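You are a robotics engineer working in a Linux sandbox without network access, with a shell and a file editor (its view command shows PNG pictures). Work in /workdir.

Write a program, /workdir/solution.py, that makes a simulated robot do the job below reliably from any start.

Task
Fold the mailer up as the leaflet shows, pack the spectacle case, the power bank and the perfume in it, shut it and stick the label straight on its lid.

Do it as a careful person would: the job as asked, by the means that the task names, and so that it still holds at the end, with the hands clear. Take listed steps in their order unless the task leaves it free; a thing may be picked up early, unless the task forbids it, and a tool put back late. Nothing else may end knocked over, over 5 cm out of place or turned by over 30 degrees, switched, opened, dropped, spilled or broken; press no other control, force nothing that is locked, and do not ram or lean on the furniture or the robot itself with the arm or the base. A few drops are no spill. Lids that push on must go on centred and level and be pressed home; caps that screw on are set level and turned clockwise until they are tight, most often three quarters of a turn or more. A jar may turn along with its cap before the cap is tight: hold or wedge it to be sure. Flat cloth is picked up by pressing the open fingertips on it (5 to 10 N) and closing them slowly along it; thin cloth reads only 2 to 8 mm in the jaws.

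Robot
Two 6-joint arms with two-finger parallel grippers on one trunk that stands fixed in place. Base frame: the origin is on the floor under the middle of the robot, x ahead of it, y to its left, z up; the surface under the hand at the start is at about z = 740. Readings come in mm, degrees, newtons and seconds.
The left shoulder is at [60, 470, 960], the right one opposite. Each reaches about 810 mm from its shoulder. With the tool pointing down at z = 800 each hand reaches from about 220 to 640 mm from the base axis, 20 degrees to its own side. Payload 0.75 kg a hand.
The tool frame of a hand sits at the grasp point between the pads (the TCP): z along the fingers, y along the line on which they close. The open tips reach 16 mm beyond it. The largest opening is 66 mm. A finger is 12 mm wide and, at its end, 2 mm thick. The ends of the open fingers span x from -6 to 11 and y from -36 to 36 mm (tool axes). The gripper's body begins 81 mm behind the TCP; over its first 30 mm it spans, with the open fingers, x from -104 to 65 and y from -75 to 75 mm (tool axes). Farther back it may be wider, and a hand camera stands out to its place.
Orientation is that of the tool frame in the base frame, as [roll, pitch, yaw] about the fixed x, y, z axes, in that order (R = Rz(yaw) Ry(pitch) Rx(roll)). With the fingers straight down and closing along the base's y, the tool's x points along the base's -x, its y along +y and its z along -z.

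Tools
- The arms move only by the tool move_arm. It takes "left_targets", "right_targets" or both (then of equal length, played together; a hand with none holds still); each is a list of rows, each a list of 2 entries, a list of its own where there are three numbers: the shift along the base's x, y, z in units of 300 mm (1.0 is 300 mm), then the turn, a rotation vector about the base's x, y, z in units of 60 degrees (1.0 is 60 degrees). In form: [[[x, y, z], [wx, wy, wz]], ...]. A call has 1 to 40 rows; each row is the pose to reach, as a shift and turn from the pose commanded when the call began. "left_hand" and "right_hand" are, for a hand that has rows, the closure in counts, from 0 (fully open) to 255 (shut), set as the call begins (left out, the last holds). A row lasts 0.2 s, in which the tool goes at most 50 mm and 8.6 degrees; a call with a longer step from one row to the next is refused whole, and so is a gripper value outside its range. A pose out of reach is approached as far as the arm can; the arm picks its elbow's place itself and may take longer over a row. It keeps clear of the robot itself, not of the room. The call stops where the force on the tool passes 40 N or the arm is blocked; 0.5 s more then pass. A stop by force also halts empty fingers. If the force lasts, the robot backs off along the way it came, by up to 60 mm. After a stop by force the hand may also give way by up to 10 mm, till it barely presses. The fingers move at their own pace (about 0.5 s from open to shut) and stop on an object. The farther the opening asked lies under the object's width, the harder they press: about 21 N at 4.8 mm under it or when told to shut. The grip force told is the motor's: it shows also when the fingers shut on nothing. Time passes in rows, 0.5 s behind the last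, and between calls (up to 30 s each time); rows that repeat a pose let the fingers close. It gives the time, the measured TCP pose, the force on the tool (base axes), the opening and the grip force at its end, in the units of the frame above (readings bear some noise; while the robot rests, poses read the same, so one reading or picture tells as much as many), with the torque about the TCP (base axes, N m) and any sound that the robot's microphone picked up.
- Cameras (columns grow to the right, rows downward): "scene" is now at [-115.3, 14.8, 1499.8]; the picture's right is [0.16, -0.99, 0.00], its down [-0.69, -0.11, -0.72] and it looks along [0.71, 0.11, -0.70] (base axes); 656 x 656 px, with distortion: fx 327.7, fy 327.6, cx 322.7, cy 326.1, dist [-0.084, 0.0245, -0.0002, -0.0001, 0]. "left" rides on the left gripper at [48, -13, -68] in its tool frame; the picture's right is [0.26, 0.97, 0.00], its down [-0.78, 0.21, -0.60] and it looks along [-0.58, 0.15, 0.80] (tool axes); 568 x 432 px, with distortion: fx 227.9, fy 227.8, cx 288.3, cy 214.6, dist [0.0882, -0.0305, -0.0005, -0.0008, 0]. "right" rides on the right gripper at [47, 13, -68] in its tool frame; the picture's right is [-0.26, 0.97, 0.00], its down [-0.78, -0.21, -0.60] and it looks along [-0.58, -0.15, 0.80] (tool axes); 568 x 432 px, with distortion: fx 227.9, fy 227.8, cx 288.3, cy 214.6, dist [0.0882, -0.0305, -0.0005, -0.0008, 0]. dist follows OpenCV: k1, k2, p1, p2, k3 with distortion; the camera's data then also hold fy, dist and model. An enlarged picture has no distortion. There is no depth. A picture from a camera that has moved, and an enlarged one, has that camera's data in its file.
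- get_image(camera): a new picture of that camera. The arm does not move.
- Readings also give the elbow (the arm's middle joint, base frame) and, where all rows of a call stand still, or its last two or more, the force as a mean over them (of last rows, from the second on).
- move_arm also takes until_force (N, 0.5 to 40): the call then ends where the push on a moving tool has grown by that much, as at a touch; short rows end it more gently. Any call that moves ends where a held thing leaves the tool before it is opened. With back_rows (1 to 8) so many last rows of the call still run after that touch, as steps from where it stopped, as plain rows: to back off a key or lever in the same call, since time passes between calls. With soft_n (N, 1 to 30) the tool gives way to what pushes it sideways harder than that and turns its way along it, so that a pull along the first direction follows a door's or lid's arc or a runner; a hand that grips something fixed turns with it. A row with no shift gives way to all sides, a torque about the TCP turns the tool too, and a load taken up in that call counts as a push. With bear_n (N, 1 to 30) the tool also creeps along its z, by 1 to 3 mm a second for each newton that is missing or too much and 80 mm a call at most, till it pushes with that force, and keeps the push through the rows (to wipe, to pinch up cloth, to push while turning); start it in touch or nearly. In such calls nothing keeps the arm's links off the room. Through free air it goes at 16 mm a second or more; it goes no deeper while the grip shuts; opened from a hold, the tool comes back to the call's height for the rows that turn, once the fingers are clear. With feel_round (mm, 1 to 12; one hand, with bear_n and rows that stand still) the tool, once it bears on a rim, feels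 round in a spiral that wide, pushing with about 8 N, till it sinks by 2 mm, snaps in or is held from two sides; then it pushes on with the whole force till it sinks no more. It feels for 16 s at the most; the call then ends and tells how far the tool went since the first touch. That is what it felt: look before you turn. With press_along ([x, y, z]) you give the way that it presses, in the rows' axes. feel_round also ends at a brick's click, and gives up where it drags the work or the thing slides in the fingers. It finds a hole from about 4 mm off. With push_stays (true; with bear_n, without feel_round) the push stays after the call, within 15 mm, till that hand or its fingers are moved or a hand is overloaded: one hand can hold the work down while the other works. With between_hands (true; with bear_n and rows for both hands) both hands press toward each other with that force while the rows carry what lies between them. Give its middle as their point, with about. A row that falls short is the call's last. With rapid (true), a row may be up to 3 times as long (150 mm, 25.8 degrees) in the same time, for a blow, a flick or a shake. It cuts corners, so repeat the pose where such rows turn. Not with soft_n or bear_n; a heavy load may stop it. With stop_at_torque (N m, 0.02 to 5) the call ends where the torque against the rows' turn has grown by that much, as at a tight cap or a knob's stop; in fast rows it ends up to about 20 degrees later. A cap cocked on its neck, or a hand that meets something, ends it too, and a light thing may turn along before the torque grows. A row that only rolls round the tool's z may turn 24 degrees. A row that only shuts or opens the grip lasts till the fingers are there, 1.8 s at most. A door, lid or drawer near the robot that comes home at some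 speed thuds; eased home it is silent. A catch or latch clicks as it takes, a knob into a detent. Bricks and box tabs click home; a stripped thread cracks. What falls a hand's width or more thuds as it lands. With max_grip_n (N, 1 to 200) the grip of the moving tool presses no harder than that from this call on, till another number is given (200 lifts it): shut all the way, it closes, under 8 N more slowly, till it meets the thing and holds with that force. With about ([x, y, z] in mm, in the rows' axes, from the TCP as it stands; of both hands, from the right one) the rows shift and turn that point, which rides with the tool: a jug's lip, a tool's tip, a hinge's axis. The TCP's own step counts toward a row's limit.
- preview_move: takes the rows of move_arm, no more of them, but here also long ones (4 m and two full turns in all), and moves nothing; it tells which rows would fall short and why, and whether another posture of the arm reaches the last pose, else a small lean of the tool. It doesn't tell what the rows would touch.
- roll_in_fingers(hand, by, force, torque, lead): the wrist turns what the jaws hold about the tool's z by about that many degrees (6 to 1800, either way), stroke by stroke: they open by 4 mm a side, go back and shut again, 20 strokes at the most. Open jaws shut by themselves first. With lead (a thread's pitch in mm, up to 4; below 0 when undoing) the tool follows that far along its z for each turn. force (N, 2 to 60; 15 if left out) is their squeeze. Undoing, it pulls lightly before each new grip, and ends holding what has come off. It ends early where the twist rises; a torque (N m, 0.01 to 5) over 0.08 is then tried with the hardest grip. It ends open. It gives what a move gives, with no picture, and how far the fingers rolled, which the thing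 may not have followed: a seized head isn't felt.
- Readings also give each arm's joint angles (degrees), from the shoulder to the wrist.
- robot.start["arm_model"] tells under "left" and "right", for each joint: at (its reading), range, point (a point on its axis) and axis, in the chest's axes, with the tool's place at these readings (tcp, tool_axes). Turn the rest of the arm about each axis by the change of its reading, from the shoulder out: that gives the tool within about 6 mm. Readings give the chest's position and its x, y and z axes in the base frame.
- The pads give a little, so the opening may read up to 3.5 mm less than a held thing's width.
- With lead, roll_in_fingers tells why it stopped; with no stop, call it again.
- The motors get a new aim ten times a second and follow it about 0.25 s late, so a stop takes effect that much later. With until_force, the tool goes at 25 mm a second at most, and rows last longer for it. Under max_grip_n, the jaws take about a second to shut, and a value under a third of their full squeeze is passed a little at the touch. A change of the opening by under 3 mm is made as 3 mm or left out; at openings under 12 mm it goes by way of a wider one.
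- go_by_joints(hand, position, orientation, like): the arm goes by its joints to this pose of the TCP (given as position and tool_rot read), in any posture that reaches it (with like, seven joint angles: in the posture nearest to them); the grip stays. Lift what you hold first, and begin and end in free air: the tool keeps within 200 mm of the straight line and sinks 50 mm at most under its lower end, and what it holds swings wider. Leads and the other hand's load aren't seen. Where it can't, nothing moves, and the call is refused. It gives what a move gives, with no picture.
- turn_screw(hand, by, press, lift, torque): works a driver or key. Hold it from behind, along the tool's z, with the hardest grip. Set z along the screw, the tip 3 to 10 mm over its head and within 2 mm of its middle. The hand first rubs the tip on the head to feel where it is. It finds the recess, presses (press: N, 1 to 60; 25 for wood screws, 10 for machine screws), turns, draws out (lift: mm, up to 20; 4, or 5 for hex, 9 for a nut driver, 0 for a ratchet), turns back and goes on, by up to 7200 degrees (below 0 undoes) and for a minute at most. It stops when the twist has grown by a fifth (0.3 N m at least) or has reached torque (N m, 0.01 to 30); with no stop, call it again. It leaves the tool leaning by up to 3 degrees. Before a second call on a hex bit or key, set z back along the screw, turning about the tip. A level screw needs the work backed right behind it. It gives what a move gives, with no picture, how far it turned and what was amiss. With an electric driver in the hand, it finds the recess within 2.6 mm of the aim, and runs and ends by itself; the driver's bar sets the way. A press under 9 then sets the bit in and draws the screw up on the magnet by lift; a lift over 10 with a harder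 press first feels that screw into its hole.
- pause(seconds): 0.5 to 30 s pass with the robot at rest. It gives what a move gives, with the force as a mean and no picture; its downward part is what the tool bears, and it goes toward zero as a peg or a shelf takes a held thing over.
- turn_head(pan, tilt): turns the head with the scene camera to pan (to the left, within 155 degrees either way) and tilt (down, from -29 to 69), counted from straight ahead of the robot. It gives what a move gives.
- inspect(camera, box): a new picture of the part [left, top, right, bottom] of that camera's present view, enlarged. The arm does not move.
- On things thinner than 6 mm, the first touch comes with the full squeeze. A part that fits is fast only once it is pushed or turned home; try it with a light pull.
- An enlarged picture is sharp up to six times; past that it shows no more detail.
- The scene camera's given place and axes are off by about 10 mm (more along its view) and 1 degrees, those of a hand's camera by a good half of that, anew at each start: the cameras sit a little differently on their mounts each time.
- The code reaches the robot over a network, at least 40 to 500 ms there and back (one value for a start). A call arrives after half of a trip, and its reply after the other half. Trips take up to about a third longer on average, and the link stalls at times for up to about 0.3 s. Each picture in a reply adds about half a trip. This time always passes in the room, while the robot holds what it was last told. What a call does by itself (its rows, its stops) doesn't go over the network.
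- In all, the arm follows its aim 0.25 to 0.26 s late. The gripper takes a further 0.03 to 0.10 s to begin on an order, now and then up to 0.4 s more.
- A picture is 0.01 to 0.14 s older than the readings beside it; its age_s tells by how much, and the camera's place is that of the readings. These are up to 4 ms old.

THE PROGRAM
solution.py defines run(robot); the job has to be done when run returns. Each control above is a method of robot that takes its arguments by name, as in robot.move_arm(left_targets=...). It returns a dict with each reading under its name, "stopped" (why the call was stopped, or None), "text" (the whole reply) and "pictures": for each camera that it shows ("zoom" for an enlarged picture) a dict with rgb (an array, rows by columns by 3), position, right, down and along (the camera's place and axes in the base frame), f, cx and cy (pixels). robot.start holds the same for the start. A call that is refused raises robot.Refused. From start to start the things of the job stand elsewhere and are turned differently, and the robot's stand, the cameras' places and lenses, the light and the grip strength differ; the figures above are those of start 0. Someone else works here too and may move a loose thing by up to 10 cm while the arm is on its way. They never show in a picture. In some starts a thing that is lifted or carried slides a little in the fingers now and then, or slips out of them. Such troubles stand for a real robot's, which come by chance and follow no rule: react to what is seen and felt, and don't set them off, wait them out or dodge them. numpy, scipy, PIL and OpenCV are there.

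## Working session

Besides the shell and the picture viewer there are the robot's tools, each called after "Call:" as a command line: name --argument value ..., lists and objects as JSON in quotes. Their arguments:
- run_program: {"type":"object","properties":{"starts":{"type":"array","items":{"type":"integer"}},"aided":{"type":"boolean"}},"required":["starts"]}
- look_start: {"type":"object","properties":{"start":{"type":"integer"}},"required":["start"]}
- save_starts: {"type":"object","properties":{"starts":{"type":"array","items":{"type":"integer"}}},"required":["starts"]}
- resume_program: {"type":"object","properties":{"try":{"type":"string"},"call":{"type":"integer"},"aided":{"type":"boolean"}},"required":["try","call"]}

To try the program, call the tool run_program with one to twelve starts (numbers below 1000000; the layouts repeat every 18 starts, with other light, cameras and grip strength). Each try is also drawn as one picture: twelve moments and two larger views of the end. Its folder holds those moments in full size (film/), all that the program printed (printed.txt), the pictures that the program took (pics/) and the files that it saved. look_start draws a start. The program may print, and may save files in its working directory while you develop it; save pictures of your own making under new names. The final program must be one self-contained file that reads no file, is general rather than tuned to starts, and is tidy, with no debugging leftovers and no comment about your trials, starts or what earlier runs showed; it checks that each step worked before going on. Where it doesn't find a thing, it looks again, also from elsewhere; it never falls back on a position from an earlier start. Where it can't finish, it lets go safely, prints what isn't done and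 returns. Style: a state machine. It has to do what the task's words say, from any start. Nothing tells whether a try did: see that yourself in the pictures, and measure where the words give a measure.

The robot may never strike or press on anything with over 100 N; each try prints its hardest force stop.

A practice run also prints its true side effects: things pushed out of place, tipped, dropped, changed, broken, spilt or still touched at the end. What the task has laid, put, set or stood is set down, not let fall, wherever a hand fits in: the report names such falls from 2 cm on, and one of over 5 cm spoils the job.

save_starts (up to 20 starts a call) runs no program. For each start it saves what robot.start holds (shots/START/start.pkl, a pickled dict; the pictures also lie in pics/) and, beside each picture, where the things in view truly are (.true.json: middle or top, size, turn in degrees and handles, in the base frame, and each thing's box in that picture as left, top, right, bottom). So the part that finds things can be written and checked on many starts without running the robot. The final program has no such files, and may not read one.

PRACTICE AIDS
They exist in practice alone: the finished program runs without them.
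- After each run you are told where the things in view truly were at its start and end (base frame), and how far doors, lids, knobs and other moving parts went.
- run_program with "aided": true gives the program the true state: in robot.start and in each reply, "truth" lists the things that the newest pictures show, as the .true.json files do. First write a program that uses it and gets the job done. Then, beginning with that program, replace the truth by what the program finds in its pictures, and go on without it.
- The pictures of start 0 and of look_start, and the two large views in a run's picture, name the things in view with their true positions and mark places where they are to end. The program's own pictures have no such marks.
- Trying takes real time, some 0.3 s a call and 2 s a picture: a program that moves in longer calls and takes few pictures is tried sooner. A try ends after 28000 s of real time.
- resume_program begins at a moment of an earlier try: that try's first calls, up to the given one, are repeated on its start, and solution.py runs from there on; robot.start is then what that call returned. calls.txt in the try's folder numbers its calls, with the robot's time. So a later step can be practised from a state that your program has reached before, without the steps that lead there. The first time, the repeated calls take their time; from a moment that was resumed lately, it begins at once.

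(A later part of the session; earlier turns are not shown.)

```bash
cd /workdir/dev; cat core.py hand.py model.py
```

```text
"""Folds the mailer, packs it, shuts it and labels it."""
from collections import namedtuple
from itertools import takewhile

import cv2
import numpy as np
from scipy.ndimage import map_coordinates
from scipy.optimize import least_squares
from scipy.spatial.transform import Rotation

HANDS = ("left", "right")
SIDE = {"left": 1, "right": -1}
OTHER = {"left": "right", "right": "left"}
TABLE = 740.0
UP = np.array([0.0, 0.0, 1.0])
DOWN = np.diag([-1.0, 1.0, -1.0])
OPEN, SHUT = 66.0, 0.0


class Trouble(Exception):
    """A step did not work."""


class Halt(Trouble):
    """A move was stopped or fell short."""


# ---------------------------------------------------------------- geometry

def vec(*values):
    return np.array(values, float)


def unit(v):
    v = np.asarray(v, float)
    return v / np.linalg.norm(v)


def rot(v):
    """Rotation matrix of a rotation vector in degrees."""
    return cv2.Rodrigues(np.radians(np.asarray(v, float)))[0]


def rotvec(R):
    return np.degrees(Rotation.from_matrix(R).as_rotvec())


def Rx(a):
    c, s = np.cos(np.radians(a)), np.sin(np.radians(a))
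    return np.array([[1, 0, 0], [0, c, -s], [0, s, c]])


def Ry(a):
    c, s = np.cos(np.radians(a)), np.sin(np.radians(a))
    return np.array([[c, 0, s], [0, 1, 0], [-s, 0, c]])


def Rz(a):
    c, s = np.cos(np.radians(a)), np.sin(np.radians(a))
    return np.array([[c, -s, 0], [s, c, 0], [0, 0, 1]])


def wrap(a, period=360.0):
    return (a + period / 2) % period - period / 2


def leaning(heading, lean, roll=0.0):
    """Tool axes with the fingers leaning from straight down toward a heading; at roll 0 the jaws are level."""
    return Rz(heading) @ Ry(-lean) @ DOWN @ Rz(roll)


def axes(along, closing):
    """Tool axes from the way that the fingers point and the way of the tool's y."""
    z = unit(along)
    y = unit(closing - z * (closing @ z))
    return np.column_stack([np.cross(y, z), y, z])


# ---------------------------------------------------------------- arms

UPPER_ARM, FOREARM, HAND_LENGTH = vec(59.55, 0, 300), 300.0, 199.75
JOINT_RANGE = np.array([[-175, 175], [-104, 70], [2, 178], [-175, 175], [-105, 126], [-175, 175]], float)
JOINT_LAG = vec(0.1, 0.7, 0.4, 0.2, 0.2, 0.22)       # degrees by which a moving joint trails its command
JOINT_GIVE = vec(0.8, 0.215, 0.27, 0.5, 0.27, 1.0)   # degrees by which it gives for each N m
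TIP = vec(0, 0, 16)
Row = namedtuple("Row", "aim q way push command")


def shoulder(hand):
    return vec(60, 470 * SIDE[hand], 960)


def links(hand, q):
    """Elbow, wrist, TCP and tool axes of the ideal arm."""
    s = -SIDE[hand]
    upper = Rz(s * q[0]) @ Ry(q[1])
    fore = upper @ Ry(q[2])
    tool = fore @ Rz(s * q[3]) @ Ry(q[4]) @ Rz(s * q[5])
    elbow = shoulder(hand) + upper @ UPPER_ARM
    wrist = elbow + fore[:, 2] * FOREARM
    return elbow, wrist, wrist + tool[:, 2] * HAND_LENGTH, tool


def solve_joints(hand, p, R, like=None):
    """Joint angles of the ideal arm for a TCP pose, or None where it is too far."""
    s = -SIDE[hand]
    w = p - R[:, 2] * HAND_LENGTH - shoulder(hand)
    out, far, upper = np.hypot(w[0], w[1]), np.linalg.norm(w), np.linalg.norm(UPPER_ARM)
    if not 60 < far < upper + FOREARM:
        return None
    lift = np.arctan2(out, w[2]) - np.arccos((upper ** 2 + far ** 2 - FOREARM ** 2) / (2 * upper * far))
    fore = np.degrees(np.arctan2(out - upper * np.sin(lift), w[2] - upper * np.cos(lift)))
    turn = np.degrees(np.arctan2(w[1], w[0]))
    pitch = np.degrees(lift - np.arctan2(UPPER_ARM[0], UPPER_ARM[2]))
    M = (Rz(turn) @ Ry(fore)).T @ R
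    a, b, c = np.degrees([np.arctan2(M[1, 2], M[0, 2]), np.arccos(np.clip(M[2, 2], -1, 1)),
                          np.arctan2(M[2, 1], -M[2, 0])])
    both = [wrap(vec(s * turn, pitch, fore - pitch, s * (a + flip), b * (1 - flip / 90), s * (c + flip)))
            for flip in (0, 180)]
    return both[0] if like is None else min(both, key=lambda q: np.abs(q - like).sum())


def joint_loads(hand, q, push):
    """Torques (N m) about the joints from the arm's weight, and those that make the fingertips exert a force."""
    elbow, wrist, p, R = links(hand, q)
    s, root = -SIDE[hand], shoulder(hand)
    base = Rz(s * q[0])
    axis = np.array([s * UP, base[:, 1], base[:, 1], s * unit(wrist - elbow),
                     (base @ Ry(q[1] + q[2]) @ Rz(s * q[3]))[:, 1], s * R[:, 2]])
    origin = np.array([root, root, elbow, wrist, wrist, wrist])
    masses = ((0.8, root + 0.7 * (elbow - root), 2), (0.75, elbow + 0.55 * (wrist - elbow), 3),
              (0.75, wrist + R @ vec(-8, 0, 95), 6))
    weight = sum(-9.81e-3 * kg * np.cross(axis, at - origin)[:, 2] * (np.arange(6) < joints) for kg, at, joints in masses)
    return weight, np.cross(axis, p + R @ TIP - origin) @ push / 1000


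class Arm:
    """One arm's readings, its commanded pose and the errors that lie between its readings and the truth."""

    def __init__(self, hand):
        self.hand = hand
        self.errors = np.zeros(17)      # joint zeros (6), shoulder shift (3) and tilt (2), camera shift (3) and turn (3)
        self.way = np.zeros(6)          # the way that each joint went last, -1 to 1
        self.sag = vec(0, 0.17, 0.17, 0.7, 0.6, 0)      # degrees by which a joint sinks for each N m of weight
        self.trim = np.zeros(3)
        self.push = np.zeros(3)         # the force that the fingertips are told to exert
        self.opening = OPEN
        self.read = self.q = self.force = self.gap = self.commanded = self.aim = self.aim_q = None

    def take(self, reply):
        R = Rotation.from_euler("xyz", reply[self.hand + "_tool_rot"], degrees=True).as_matrix()
        self.read = np.array(reply[self.hand + "_position"], float), R
        told = np.delete(np.array(reply[self.hand + "_joint angles"], float), 2)
        exact = solve_joints(self.hand, *self.read, like=told)
        self.q = exact if exact is not None and np.abs(exact - told).max() < 0.4 else told
        self.force = np.array(reply[self.hand + "_force"], float)
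        self.gap = reply[self.hand + "_finger_gap"]

    def pose(self, q=None, errors=None):
        """The true TCP pose at these readings."""
        e = self.errors if errors is None else errors
        p, R = links(self.hand, (self.q if q is None else q) + e[:6])[2:]
        tilt, root = rot([e[9], e[10], 0]), shoulder(self.hand)
        return root + e[6:9] + tilt @ (p - root), tilt @ R

    def point(self, offset=TIP):
        p, R = self.pose()
        return p + R @ offset

    def readings_for(self, p, R, like=None):
        """The joint readings at which the TCP truly has this pose, or None."""
        e, root = self.errors, shoulder(self.hand)
        tilt = rot([e[9], e[10], 0])
        q = solve_joints(self.hand, root + tilt.T @ (p - e[6:9] - root), tilt.T @ R, like)
        return None if q is None else q - e[:6]

    def command_for(self, q, way, push):
        """The pose to command so that the joints come to these readings."""
        weight, load = joint_loads(self.hand, q, push)
        return links(self.hand, q + way * JOINT_LAG - weight * self.sag + load * JOINT_GIVE)[2:]

    def row_after(self, last, aim, push):
        q = self.readings_for(aim[0] + self.trim, aim[1], last.q)
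        if q is None or np.abs(q - last.q).max() > 60 or (np.abs(q - JOINT_RANGE.mean(1)) > np.ptp(JOINT_RANGE, axis=1) / 2 - 2).any():
            raise Trouble(f"the {self.hand} hand does not reach")
        strain = joint_loads(self.hand, q, push - last.push)[1] * JOINT_GIVE
        way = np.clip(last.way + (q - last.q + strain) / 0.25, -1, 1)
        return Row(aim, q, way, push, self.command_for(q, way, push))

    def start_over(self):
        """Aims at where the tool is, as the robot does after a stop."""
        self.commanded, self.aim, self.aim_q = self.read, self.pose(), self.q
        self.way, self.trim, self.push = np.zeros(6), np.zeros(3), np.zeros(3)

    def learn_sag(self):
        """After a move through free air, learns from where the shoulder and the elbow came to rest."""
        weight = joint_loads(self.hand, self.q, np.zeros(3))[0]
        for joint in (1, 2):
            if abs(self.way[joint]) == 1 and weight[joint] > 2:
                self.sag[joint] += 0.3 * np.clip((self.q - self.aim_q)[joint] / weight[joint], -0.2, 0.2)

    def room(self, p, R):
        """How many degrees the joints keep from their ends and from a straight wrist or elbow."""
        q = self.readings_for(p, R)
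        if q is None:
            return -99.0
        return min((q - JOINT_RANGE[:, 0]).min(), (JOINT_RANGE[:, 1] - q).min(), q[4] - 8, q[2] - 18)


def span(a, b, step, turn):
    """How many steps of these sizes lie between two poses."""
    return max(np.linalg.norm(b[0] - a[0]) / step, np.linalg.norm(rotvec(b[1] @ a[1].T)) / turn)


def between(a, b, t, pivot=np.zeros(3)):
    """A pose between two, with a point of the tool on a straight line."""
    return pose_at((a[0] + a[1] @ pivot) * (1 - t) + (b[0] + b[1] @ pivot) * t, rot(rotvec(b[1] @ a[1].T) * t) @ a[1], pivot)


def pose_at(point, R, offset=TIP):
    """The TCP pose that puts a point of the tool at a place."""
    return np.asarray(point, float) - R @ offset, R


class Rig:
    """The robot, moved in true poses."""

    def __init__(self, robot):
        self.robot = robot
        self.arms = {hand: Arm(hand) for hand in HANDS}
        self.scene_error = np.zeros(6)
        self.scene = None
        self.reply = self.take(robot.start)

    def take(self, reply):
        for arm in self.arms.values():
            arm.take(reply)
        self.reply = reply
        return reply

    def jump(self, hand, pose):
        """Goes to a pose through free air by the joints, after which the commanded pose is known."""
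        arm = self.arms[hand]
        q = arm.readings_for(*pose)
        p, R = arm.command_for(q, np.zeros(6), np.zeros(3))
        angles = Rotation.from_matrix(R).as_euler("xyz", degrees=True)
        self.take(self.robot.go_by_joints(hand=hand, position=p.tolist(), orientation=angles.tolist(),
                                          like=np.insert(q, 2, 0).tolist()))
        arm.commanded, arm.aim, arm.aim_q = (p, R), pose, q
        arm.trim, arm.push, arm.way = np.zeros(3), np.zeros(3), np.zeros(6)

    def rows_for(self, paths, pushes, step, turn, pivot):
        """Cuts the paths into rows; a row gives for each hand the aim, its readings, way and push, and the command."""
        rows = [{hand: Row(arm.aim, arm.aim_q, arm.way, arm.push, arm.commanded)
                 for hand, arm in self.arms.items() if hand in paths}]
        for k in range(max(len(path) for path in paths.values())):
            start = rows[-1]
            goals = {hand: path[min(k, len(path) - 1)] for hand, path in paths.items()}
            push = {hand: pushes[hand][min(k, len(pushes[hand]) - 1)] for hand in paths}
            count = int(np.ceil(max(max(span(start[hand].aim, goal, step, turn), 1,
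                                        np.linalg.norm(push[hand] - start[hand].push) / 3)
                                    for hand, goal in goals.items())))
            for t in np.arange(1, count + 1) / count:
                last = rows[-1]
                row = {hand: self.arms[hand].row_after(last[hand], between(start[hand].aim, goal, t, pivot),
                                                       start[hand].push * (1 - t) + push[hand] * t)
                       for hand, goal in goals.items()}
                parts = int(max(span(last[hand].command, row[hand].command, 48, 8.3) for hand in row)) + 1
                rows += [{hand: row[hand]._replace(command=between(last[hand].command, row[hand].command, n / parts))
                          for hand in row} for n in range(1, parts + 1)]
        return rows[1:]

    def move(self, paths, step=40.0, turn=7.0, rest=0, grip=None, push=None, pivot=TIP, **options):
        """Moves hands along lists of true poses; push gives the force that a hand is to exert, or one for each pose."""
        pushes = {hand: np.atleast_2d((push or {}).get(hand, np.zeros(3))) for hand in paths}
        rows = self.rows_for(paths, pushes, step, turn, pivot)
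        rows += rows[-1:] * rest
        for hand, gap in (grip or {}).items():
            self.arms[hand].opening = gap
        while rows:
            count = sum(1 for _ in takewhile(lambda row: all(span(self.arms[hand].commanded, row[hand].command, 1e4, 160) < 1
                                                             for hand in row), rows[:40]))
            call, done, rows = dict(options), rows[:count], rows[count:]
            for hand in paths:
                p0, R0 = self.arms[hand].commanded
                call[hand + "_targets"] = [[((p - p0) / 300).tolist(), (rotvec(R @ R0.T) / 60).tolist()]
                                           for p, R in (row[hand].command for row in done)]
                call[hand + "_hand"] = round(255 * (1 - self.arms[hand].opening / OPEN))
            reply = self.take(self.robot.move_arm(**call))
            for hand, row in done[-1].items():
                arm = self.arms[hand]
                arm.aim, arm.aim_q, arm.way, arm.push, arm.commanded = row
            if reply["stopped"] or "out of reach" in reply["text"]:
                for arm in self.arms.values():
                    arm.start_over()
                raise Halt(reply["stopped"] or "a hand fell short of its way")

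    def by_joints(self, hand, pose):
        """Poses on the way to a pose on which all joints turn evenly."""
        arm = self.arms[hand]
        q = arm.readings_for(*pose)
        if q is None:
            raise Trouble(f"the {hand} hand does not reach")
        count = int(np.abs(q - arm.aim_q).max() / 12) + 1
        return [arm.pose(arm.aim_q + (q - arm.aim_q) * t) for t in np.arange(1, count + 1) / count]

    def go(self, hand, *poses, **options):
        for name in ("grip", "push"):
            if name in options:
                options[name] = {hand: options[name]}
        self.move({hand: list(poses)}, **options)

    def shift(self, hand, by, **options):
        p, R = self.arms[hand].aim
        self.go(hand, (p + by, R), **options)

    def grip(self, hand, opening, rest=2, **options):
        self.go(hand, self.arms[hand].aim, grip=opening, rest=rest, **options)

    def miss(self, hand, offset=TIP):
        """By how much a point of the tool falls short of its aim."""
        arm = self.arms[hand]
        return arm.aim[0] + arm.aim[1] @ offset - arm.point(offset)

    def settle(self, hand, offset=TIP, within=0.8, tries=3):
        """Trims the command in free air till the point is at its aim."""
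        arm = self.arms[hand]
        for _ in range(tries):
            miss = self.miss(hand, offset)
            if np.linalg.norm(miss) < within:
                break
            arm.trim = np.clip(arm.trim + 0.6 * miss, -6, 6)
            self.go(hand, arm.aim, rest=1)

    def look(self, camera, at=None, half=None):
        """A picture of a camera; with a point and a half width, an enlarged one of what lies round that point."""
        if at is None:
            view = View(self.robot.get_image(camera=camera)["pictures"][camera])
        else:
            middle = self.scene.project(at)
            size = half * self.scene.focal[0] / ((at - self.scene.pose[0]) @ self.scene.pose[1][:, 2])
            box = np.clip(np.r_[middle - size, middle + size], 0, self.scene.rgb.shape[0]).astype(int)
            view = View(self.robot.inspect(camera=camera, box=box.tolist())["pictures"]["zoom"])
        if camera == "scene":
            view.pose = moved(view.told, self.scene_error)
            if at is None:
                self.scene = view
        else:
            arm = self.arms[camera]
            p, R = arm.read
            view.hand, view.q, view.mount = camera, arm.q, (R.T @ (view.told[0] - p), R.T @ view.told[1])
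            view.pose = hand_camera(arm, view.q, view.mount)
        return view


# ---------------------------------------------------------------- a hand at the mailer

FINGER = vec(0, 34, 16)     # the tip of the open gripper's working finger


class Hand:
    """A hand at work on the mailer. It is told everything in the mailer's axes, as if it were the left hand."""

    def __init__(self, job, name):
        self.job, self.name, self.rig, self.arm = job, name, job.rig, job.rig.arms[name]
        self.mirror = MIRROR[name]

    def pose(self, point, R, offset=TIP):
        m, box = self.mirror, self.job.box
        return pose_at(box.at(m * point), box.R @ (m[:, None] * R * m), m * offset)

    def where(self, offset=TIP):
        return self.mirror * self.job.box.local(self.arm.point(self.mirror * offset))

    def go(self, *stops, offset=TIP, push=(0, 0, 0), braced=0.0, grip=None, **options):
        """Leads a point of the tool through stops, each a place and the tool's axes. With braced, the other hand
        pushes back with that share of the level push."""
        paths = {self.name: [self.pose(*stop, offset) for stop in stops]}
        pushes = {self.name: self.job.box.way(self.mirror * np.atleast_2d(push))}
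        if braced:
            other = self.rig.arms[OTHER[self.name]]
            paths[other.hand] = [other.aim]
            pushes[other.hand] = pushes[self.name] * vec(-braced, -braced, 0) + UP * other.push[2]
        self.rig.move(paths, pivot=self.mirror * offset, push=pushes, grip=None if grip is None else {self.name: grip},
                      **options)

    def travel(self, *stops, offset=TIP, **options):
        """Goes by the joints to the first stop and straight on through the others."""
        poses = [self.pose(*stop, offset) for stop in stops]
        self.rig.go(self.name, *self.rig.by_joints(self.name, poses[0]), *poses[1:], **options)

    def settle(self, offset=TIP):
        self.rig.settle(self.name, self.mirror * offset)

    def rise(self, height, **options):
        self.arm.trim = np.zeros(3)
        self.rig.shift(self.name, UP * max(0.0, TABLE + height - self.arm.aim[0][2]), **options)

    def hold(self, x, y, R, z=CARD + 1, force=12.0, grip=SHUT):
        """Presses the fingertips on the card."""
        self.travel(((x, y, z + 80), R), ((x, y, z + 7), R), grip=grip)
        self.go(((x, y, z), R), step=4)
        self.go(((x, y, z), R), push=(0, 0, -force))

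    def let_go(self, height=90.0):
        self.rig.shift(self.name, UP * 6, step=6)
        self.rise(height)


# ---------------------------------------------------------------- the mailer's panels

# Each panel of the left half: its parent, the flat way from its crease outward, the crease's distance that way, and its
# flat outline. Panels whose outline begins on the middle line span both halves.
PANELS = {
    "base": (None, (0, 0), 0, [(-59, 0), (-59, 98), (59, 98), (59, 0)]),
    "front": ("base", (-1, 0), 59, [(-121.5, 0), (-121.5, 95), (-59, 95), (-59, 0)]),
    "back": ("base", (1, 0), 59, [(59, 0), (59, 95), (122, 95), (122, 0)]),
    "lid": ("back", (1, 0), 122, [(122, 0), (122, 86.5), (238.5, 86.5), (238.5, 0)]),
    "tuck": ("lid", (1, 0), 238.5, [(238.5, 0), (238.5, 82), (274, 82), (288, 76), (295, 61), (295, 0)]),
    "front ear": ("front", (0, 1), 95, [(-119.6, 95), (-118, 124), (-104, 148), (-66.5, 148), (-62.3, 144), (-62.3, 95)]),
    "back ear": ("back", (0, 1), 95, [(62.3, 95), (62.3, 144), (66.5, 148), (104, 148), (118, 124), (119.6, 95)]),
    "outer": ("base", (0, 1), 98, [(-60.3, 98), (-60.3, 161), (60.3, 161), (60.3, 98)]),
    "top": ("outer", (0, 1), 161, [(-56, 161), (-56, 168), (56, 168), (56, 161)]),
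    "inner": ("top", (0, 1), 168, [(-56, 168), (-53, 226), (53, 226), (56, 168)]),
    "wing": ("lid", (0, 1), 86.5, [(126, 86.5), (128, 99), (137, 112.7), (161, 132), (174.5, 140), (211.5, 140), (231, 87.5)]),
}
MIRROR = {"left": vec(1, 1, 1), "right": vec(1, -1, 1)}


def folded(panel, angles, points):
    """Where flat points (x, y, z) of a panel of the left half lie with the creases at these angles."""
    points = np.asarray(points, float)
    while panel != "base":
        parent, (x, y), distance, _ = PANELS[panel]
        crease = vec(x * distance, y * distance, CARD / 2)
        points = crease + (points - crease) @ rot(vec(y, -x, 0) * angles.get(panel, 0.0)).T
        panel = parent
    return points
```

```bash
cd /workdir/dev; cat fold.py
```

```text
# ---------------------------------------------------------------- folding

def curve(table):
    """The function that joins the points of a table by straight lines."""
    return lambda x: np.interp(x, list(table), list(table.values()))


def arc(start, end, step=8.0):
    return np.linspace(start, end, int(abs(end - start) / step) + 2)


set_after = curve({8: 0, 20: 6, 56: 24, 104: 54, 166: 90})      # the angle that a crease keeps after a fold


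class Crease:
    """A point on a crease, with the way out along the unfolded panel, that panel's inner normal and the crease's length."""

    def __init__(self, origin, out, length, up=UP):
        self.origin, self.out, self.length, self.up = vec(*origin), vec(*out), length, vec(*up)

    def turn(self, angle):
        return rot(np.cross(self.out, self.up) * angle)

    def point(self, angle, radius, behind=0.0):
        """A point of the folded panel, or this far behind its middle plane."""
        return self.origin + self.turn(angle) @ (self.out * radius - self.up * behind)

    def carry(self, angle, point):
        return self.origin + self.turn(angle) @ (point - self.origin)

    def polar(self, point):
        """The angle and the radius at which a point lies."""
        out, up = (point - self.origin) @ self.out, (point - self.origin) @ self.up
        return vec(np.degrees(np.arctan2(up, out)), np.hypot(out, up))

    def force(self, angle, radius, inward=0.0):
        """The force that folds the panel on, together with one toward the crease."""
        return self.turn(angle) @ (self.up * self.length * (0.5 + angle / 140) / radius - self.out * inward)

    def fork(self, lean, side=1):
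        """Tool axes for an open gripper whose working finger is the outer one; its tip leans toward the crease."""
        return self.turn(-lean) @ axes(-self.up, self.out * side)


def back(y):
    return Crease((59, y, CARD / 2), (1, 0, 0), 190)


def front(y):
    return Crease((-59, y, CARD / 2), (-1, 0, 0), 190)


def flank(x):
    return Crease((x, 98, CARD / 2), (0, 1, 0), 120)


INNER = FINGER * [1, -1, 1]     # the tip of the other finger
PAD = vec(0, 0, 6)


class Folder(Setup):
    """Folds the blank up."""

    def __init__(self, robot):
        super().__init__(robot)
        self.left, self.right = self.hands = [Hand(self, name) for name in HANDS]

    def drag(self, goal):
        """Slides the mailer to a place with a hand on each side flap."""
        rig, start = self.rig, self.box
        R, spot = leaning(-60, 12), vec(40, 140, CARD + 2)

        def both(point, force=0.0, **options):
            rig.move({hand.name: [hand.pose(point, R)] for hand in self.hands},
                     push=dict.fromkeys(HANDS, -force * UP), **options)

        rig.move({hand.name: rig.by_joints(hand.name, hand.pose(spot + vec(0, 30, 90), R)) for hand in self.hands},
                 grip=dict.fromkeys(HANDS, SHUT))
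        both(spot + UP * 6)
        both(spot, 6, step=4)
        by = vec(*(goal.origin - start.origin)[:2], goal.angle - start.angle)
        paths = {name: [] for name in HANDS}
        for share in np.linspace(0.25, 1, 4):
            self.box = start.changed(by * [share, min(1, 2 * share), share])
            for hand in self.hands:
                paths[hand.name].append(hand.pose(spot, R))
        rig.move(paths, step=10, push={name: -7 * UP + 5 * unit(paths[name][-1][0] - self.arms[name].aim[0])
                                       for name in HANDS})
        both(spot, 4)
        both(spot + UP * 6, step=6)
        both(spot + vec(0, 50, 100))

    def clear(self, *hands):
        """Takes hands out of the scene camera's way."""
        self.rig.move({hand.name: self.rig.by_joints(hand.name, pose_at(vec(self.box.origin[0] - 20, SIDE[hand.name] * 300, 900),
                                                                        Rz(SIDE[hand.name] * -90) @ Ry(-20) @ DOWN @ Rz(SIDE[hand.name] * -90)))
                       for hand in hands or self.hands})

    def pry(self, hand, crease, radius, pinch, height, slant=0.0, side=1):
        """Raises a flat panel by pressing a fingertip against its edge, whose normal is turned by slant. Gives the
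        height to which the edge came along."""
        normal, finger = Rz(slant) @ crease.out, FINGER * [1, side, 1]

        def stop(t, out=1.0, up=0.0):
            point = crease.point(t, radius) + crease.turn(t) @ normal * out
            return point + UP * (level - CARD / 2 + up), Rz(slant) @ crease.fork(15 - 0.2 * t, side)

        def outside():
            point = hand.where(finger) + UP * (CARD / 2 - level)
            t = crease.polar(point)[0]
            return (point - crease.point(t, radius)) @ crease.turn(t) @ normal

        level, log = 0.5, []
        hand.travel(stop(0, 7, 70), stop(0, 7, 8), offset=finger, grip=OPEN)
        hand.settle(finger)
        hand.go(stop(0, 7), offset=finger, push=-4 * UP, step=4)
        level, edge = hand.where(finger)[2], outside()
        log.append((level, edge))
        for force in (4, 7, 10, 13):
            hand.go(stop(0, 0), offset=finger, push=-force * normal - (3 + force / 6) * UP, step=3, braced=0.75)
            edge, before = outside(), edge
            log.append((hand.where(finger)[2], edge))
            if force > 4 and edge < 3.5 and before - edge < 0.8:
                break
        level, reached = min(level, hand.where(finger)[2]), 0.0
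        for lift in (0, 2, 5, 10, *range(15, height + 30, 6)):
            t = np.degrees(np.arcsin(min(lift, reached + 10) / radius))
            lifting = (crease.force(t, radius) + UP * (1.5 + 0.5 * max(0, lift - reached - 10))) * min(1, lift / 6)
            hand.go(stop(t, edge), offset=finger, step=9, braced=0.85, push=lifting - crease.turn(t) @ normal * pinch)
            log.append((hand.where(finger)[2], outside()))
            if outside() < edge - 4:
                break
            reached = hand.where(finger)[2] - level
            if reached > height:
                break
        say('   pry', ' '.join(f'{z:.1f}/{o:.1f}' for z, o in log))
        self.mark('pried', hand, finger)
        hand.go(stop(t, 3), stop(t * 0.6, 14), offset=finger, step=12, braced=0.7)
        return reached

    def sweep(self, hand, crease, start, end, radius, tool, side=1, inward=4.0):
        """Folds a raised panel on with a fingertip behind it. The fingertip's radius and the tool's axes go by the angle."""
        finger = FINGER * [1, side, 1]

        def stop(t, out=0.0, up=0.0):
            return crease.point(t, radius(t) + out, min(3, t / 5)) + UP * up, tool(t)

        hand.travel(stop(start, 18, 12), stop(start, 18), offset=finger, grip=OPEN)
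        hand.settle(finger)
        hand.go(stop(start), offset=finger, step=8)
        self.mark('under', hand, finger)
        hand.go(*map(stop, arc(start, end)), offset=finger, step=radius(end) / 7, rest=1, braced=0.7,
                push=[crease.force(t, radius(t), np.interp(t, (25, 50), (inward, 0))) for t in arc(start, end)])
        self.mark('swept', hand, finger)
        return stop

    # The back wall

    def raise_back_wall(self):
        hand, crease = self.left, back(108)
        turn, pitch, lean = curve({15: 20, 50: 0}), curve({30: 35, 110: -10}), curve({5: 8, 40: 26})
        self.right.hold(-30, -5, leaning(-82, 40, 165), force=20)
        self.pry(hand, Crease((122, 110, CARD / 2), (1, 0, 0), 173), 100.6, 6, 60, 20, side=-1)
        self.mark('lid', hand, INNER)
        stop = self.sweep(hand, crease, 0.5, 116, curve({0: 153, 8: 141, 20: 123, 36: 109, 70: 103}),
                          lambda t: Rz(turn(t)) @ Ry(pitch(t)) @ leaning(-90, lean(t), 180), -1, 1.5)
        hand.go(*map(stop, arc(116, 40, 14)[1:]), offset=INNER, step=30, braced=0.7)
        self.rig.shift(hand.name, self.box.way(15, 70, 5))
        self.right.let_go()
        self.mark('back', hand, bw=45)

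    # The front wall

    def wall_grip(self):
        """The stop at which a hand pinches the upright front wall."""
        return front(43).point(90, 22), leaning(-90, 24, 180)

    def raise_front_wall(self):
        hand, crease = self.left, front(28)
        R = crease.turn(-20) @ leaning(-90, 15)
        self.right.hold(34, 35, leaning(-90, 40, -135), force=18)
        self.pry(hand, front(-25), 62.5, 12, 30, side=-1)
        stop = self.sweep(hand, crease, 1, 154, curve({0: 57, 30: 52, 64: 47}), lambda t: R, -1)
        hand.go(*map(stop, arc(154, 75, 16)[1:]), offset=INNER, step=14, braced=0.7)
        self.mark('released', hand, INNER, fw=90)
        hand.rise(130)
        self.right.let_go(130)

    def pinch(self, hand):
        self.rig.grip(hand.name, SHUT)
        hand.go(self.wall_grip(), push=-14 * UP)

    def take_front_wall(self, hand):
        point, R = self.wall_grip()
        hand.travel((point - R[:, 2] * 70, R), (point, R), grip=30)
        hand.settle()
        self.pinch(hand)

    def leave_front_wall(self, hand):
        point, R = self.wall_grip()
        hand.go((point, R))
        hand.go((point, R), grip=24, rest=1)
        hand.go((point + vec(0, 10, 60), R), (point + vec(0, 40, 130), R))

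    # The ears

    def fold_front_ear(self, hand):
        """Leads the ear round with the inner finger and squeezes it against the wall."""
        crease, R = Crease((-59, 95, 30), (0, 1, 0), 57, up=(1, 0, 0)), leaning(-90, 24)
        start = crease.point(-35, 42)
        hand.travel((start + UP * 70, R), (start, R), offset=FINGER, grip=OPEN)
        hand.go(*[(crease.point(t, 37), R) for t in arc(-30, 140, 16)], offset=FINGER, step=12)
        self.mark('led', hand, FINGER)
        hand.go(((-55, 64, 30), R), grip=15, rest=2, step=8)
        self.mark('squeezed', hand)
        hand.go(*[(crease.point(t, 37), R) for t in arc(140, 60, 20)], (crease.point(60, 37) + UP * 70, R), offset=FINGER,
                grip=OPEN, step=16)
        self.mark('ear', hand, **{hand.name[0] + 'fe': 90})

    def fold_back_ear(self, hand, rest):
        """Sweeps the ear up and over with the outer finger, following the wall as it gives."""
        wall, radius = curve({0: rest, 40: rest + 5, 90: rest, 170: rest - 8}), curve({0: 47, 40: 42, 90: 36, 170: 38})

        def crease(t):
            return Crease(back(95).point(wall(t), 26), (0, 1, 0), 57, up=back(0).turn(wall(t)) @ UP)

        def stop(t, by=(0, 0, 0)):
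            return crease(t).point(t, radius(t), 4) + by, Ry(-14) @ flank(0).fork(curve({0: 22, 90: 10, 170: 18})(t))

        hand.travel(stop(0, (0, 20, 80)), stop(0, (0, 20, -2)), offset=FINGER, grip=OPEN)
        hand.go(stop(0, (0, 0, -2)), offset=FINGER, step=10)
        self.mark('under', hand, FINGER)
        hand.go(*map(stop, arc(0, 162, 12)), offset=FINGER, step=9, rest=1, push=[crease(t).force(t, 40) for t in arc(0, 162, 12)])
        self.mark('over', hand, FINGER)
        hand.go(*map(stop, arc(162, 70, 20)), stop(70, (0, 10, 70)), offset=FINGER, step=16)
        self.mark('ear', hand, **{hand.name[0] + 'be': 90})

    # The side walls

    def carry(self, hand, stop, goal, force=14.0):
        """Slides the mailer to a place by the hand that pinches it."""
        hand.go(stop, push=-2 * UP)
        self.box = goal
        hand.go(stop, step=18, push=-2 * UP)
        hand.go(stop, push=-force * UP)

    def raise_side(self, hand, lift, set_down, pitch):
        """Gets the outer finger under the lifted side flap and curls the flap up and over."""
        def stop(y, z, lean=34):
            return (-10, y, z), Ry(-np.interp(y, (120, 200), (pitch, 0))) @ flank(0).fork(lean)

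        lift()
        hand.travel(stop(243, 70, 28), stop(240, 4), offset=FINGER, grip=OPEN)
        hand.settle(FINGER)
        hand.go(stop(222, 4), stop(214, 11), offset=FINGER, step=7)
        self.mark('under', hand, FINGER)
        set_down()
        self.mark('down', hand, FINGER)
        way = [(200, 36), (182, 64), (152, 90), (118, 102), (85, 99), (66, 86), (58, 66)]
        push = [(0, -1.5, 1), (0, -1.5, 1), (0, -1.5, 0), (0, -2, 0), (0, -2, -1), (0, -1.5, -2), (0, 0, -3)]
        hand.go(*[stop(*point) for point in way], offset=FINGER, step=11, push=push, braced=0.7)
        self.mark('curled', hand, FINGER)
        hand.go(*[stop(*point) for point in way[-2:1:-1]], stop(165, 150), offset=FINGER, step=22, braced=0.7)
        self.mark('side', hand, FINGER)

    def ear_grip(self, wall):
        return back(95).point(wall, 36, -33), Ry(-np.interp(wall, (30, 90), (-18, 29))) @ flank(0).fork(0, -1)

    def hold_back_wall(self, hand, rest):
        """Pinches the back ear, draws the back wall upright by it and presses the mailer down."""
        point, R = self.ear_grip(rest)
        hand.travel((point - R[:, 2] * 70, R), (point, R), offset=PAD, grip=30)
        hand.settle(PAD)
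        self.rig.grip(hand.name, SHUT)
        self.mark('pinched', hand, PAD)
        hand.go(*map(self.ear_grip, arc(rest, 92)), offset=PAD, step=7,
                push=[(np.interp(t, (rest, rest + 10, 70, 90), (-1, -2.5, -2, 0)), 0, np.interp(t, (35, 55), (-3, -10))) for t in arc(rest, 92)])
        hand.go(self.ear_grip(92), offset=PAD, push=-13 * UP)
        self.mark('upright', hand, PAD)

    def roll_grip(self, z=20):
        return (-12, 94.5, z), Ry(-19) @ flank(0).fork(0)

    def roll_side(self, hand):
        """Rolls the inner wall over with the far finger while the near one backs the outer wall, and squeezes."""
        def stop(y, z, lean):
            return (-12, y, z), Ry(-19) @ flank(0).fork(lean)

        hand.travel(stop(172, 150, 36), stop(170, 92, 36), offset=INNER, grip=OPEN)
        hand.go(stop(135, 97, 38), stop(105, 101, 40), stop(80, 97, 42), stop(62, 84, 42), offset=INNER, step=11,
                push=[(0, -1, 0), (0, -2, 0), (0, -2, -1), (0, -1.5, -2)], braced=0.7)
        self.mark('r60', hand, INNER)
        for near, far in (((100, 43), (54, 64)), ((100, 35), (58, 45)), ((100, 28), (69, 30)), ((100, 22), (82, 21))):
            across = vec(*near) - far
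            hand.go(stop(*(vec(*near) + far) / 2, np.degrees(np.arctan2(-across[1], across[0]))),
                    grip=np.linalg.norm(across), step=10, push=-3 * UP, braced=0.7)
            self.mark('roll', hand)
        hand.go(self.roll_grip(), grip=SHUT, rest=3, push=-5 * UP)
        self.mark('squeezed', hand)
```

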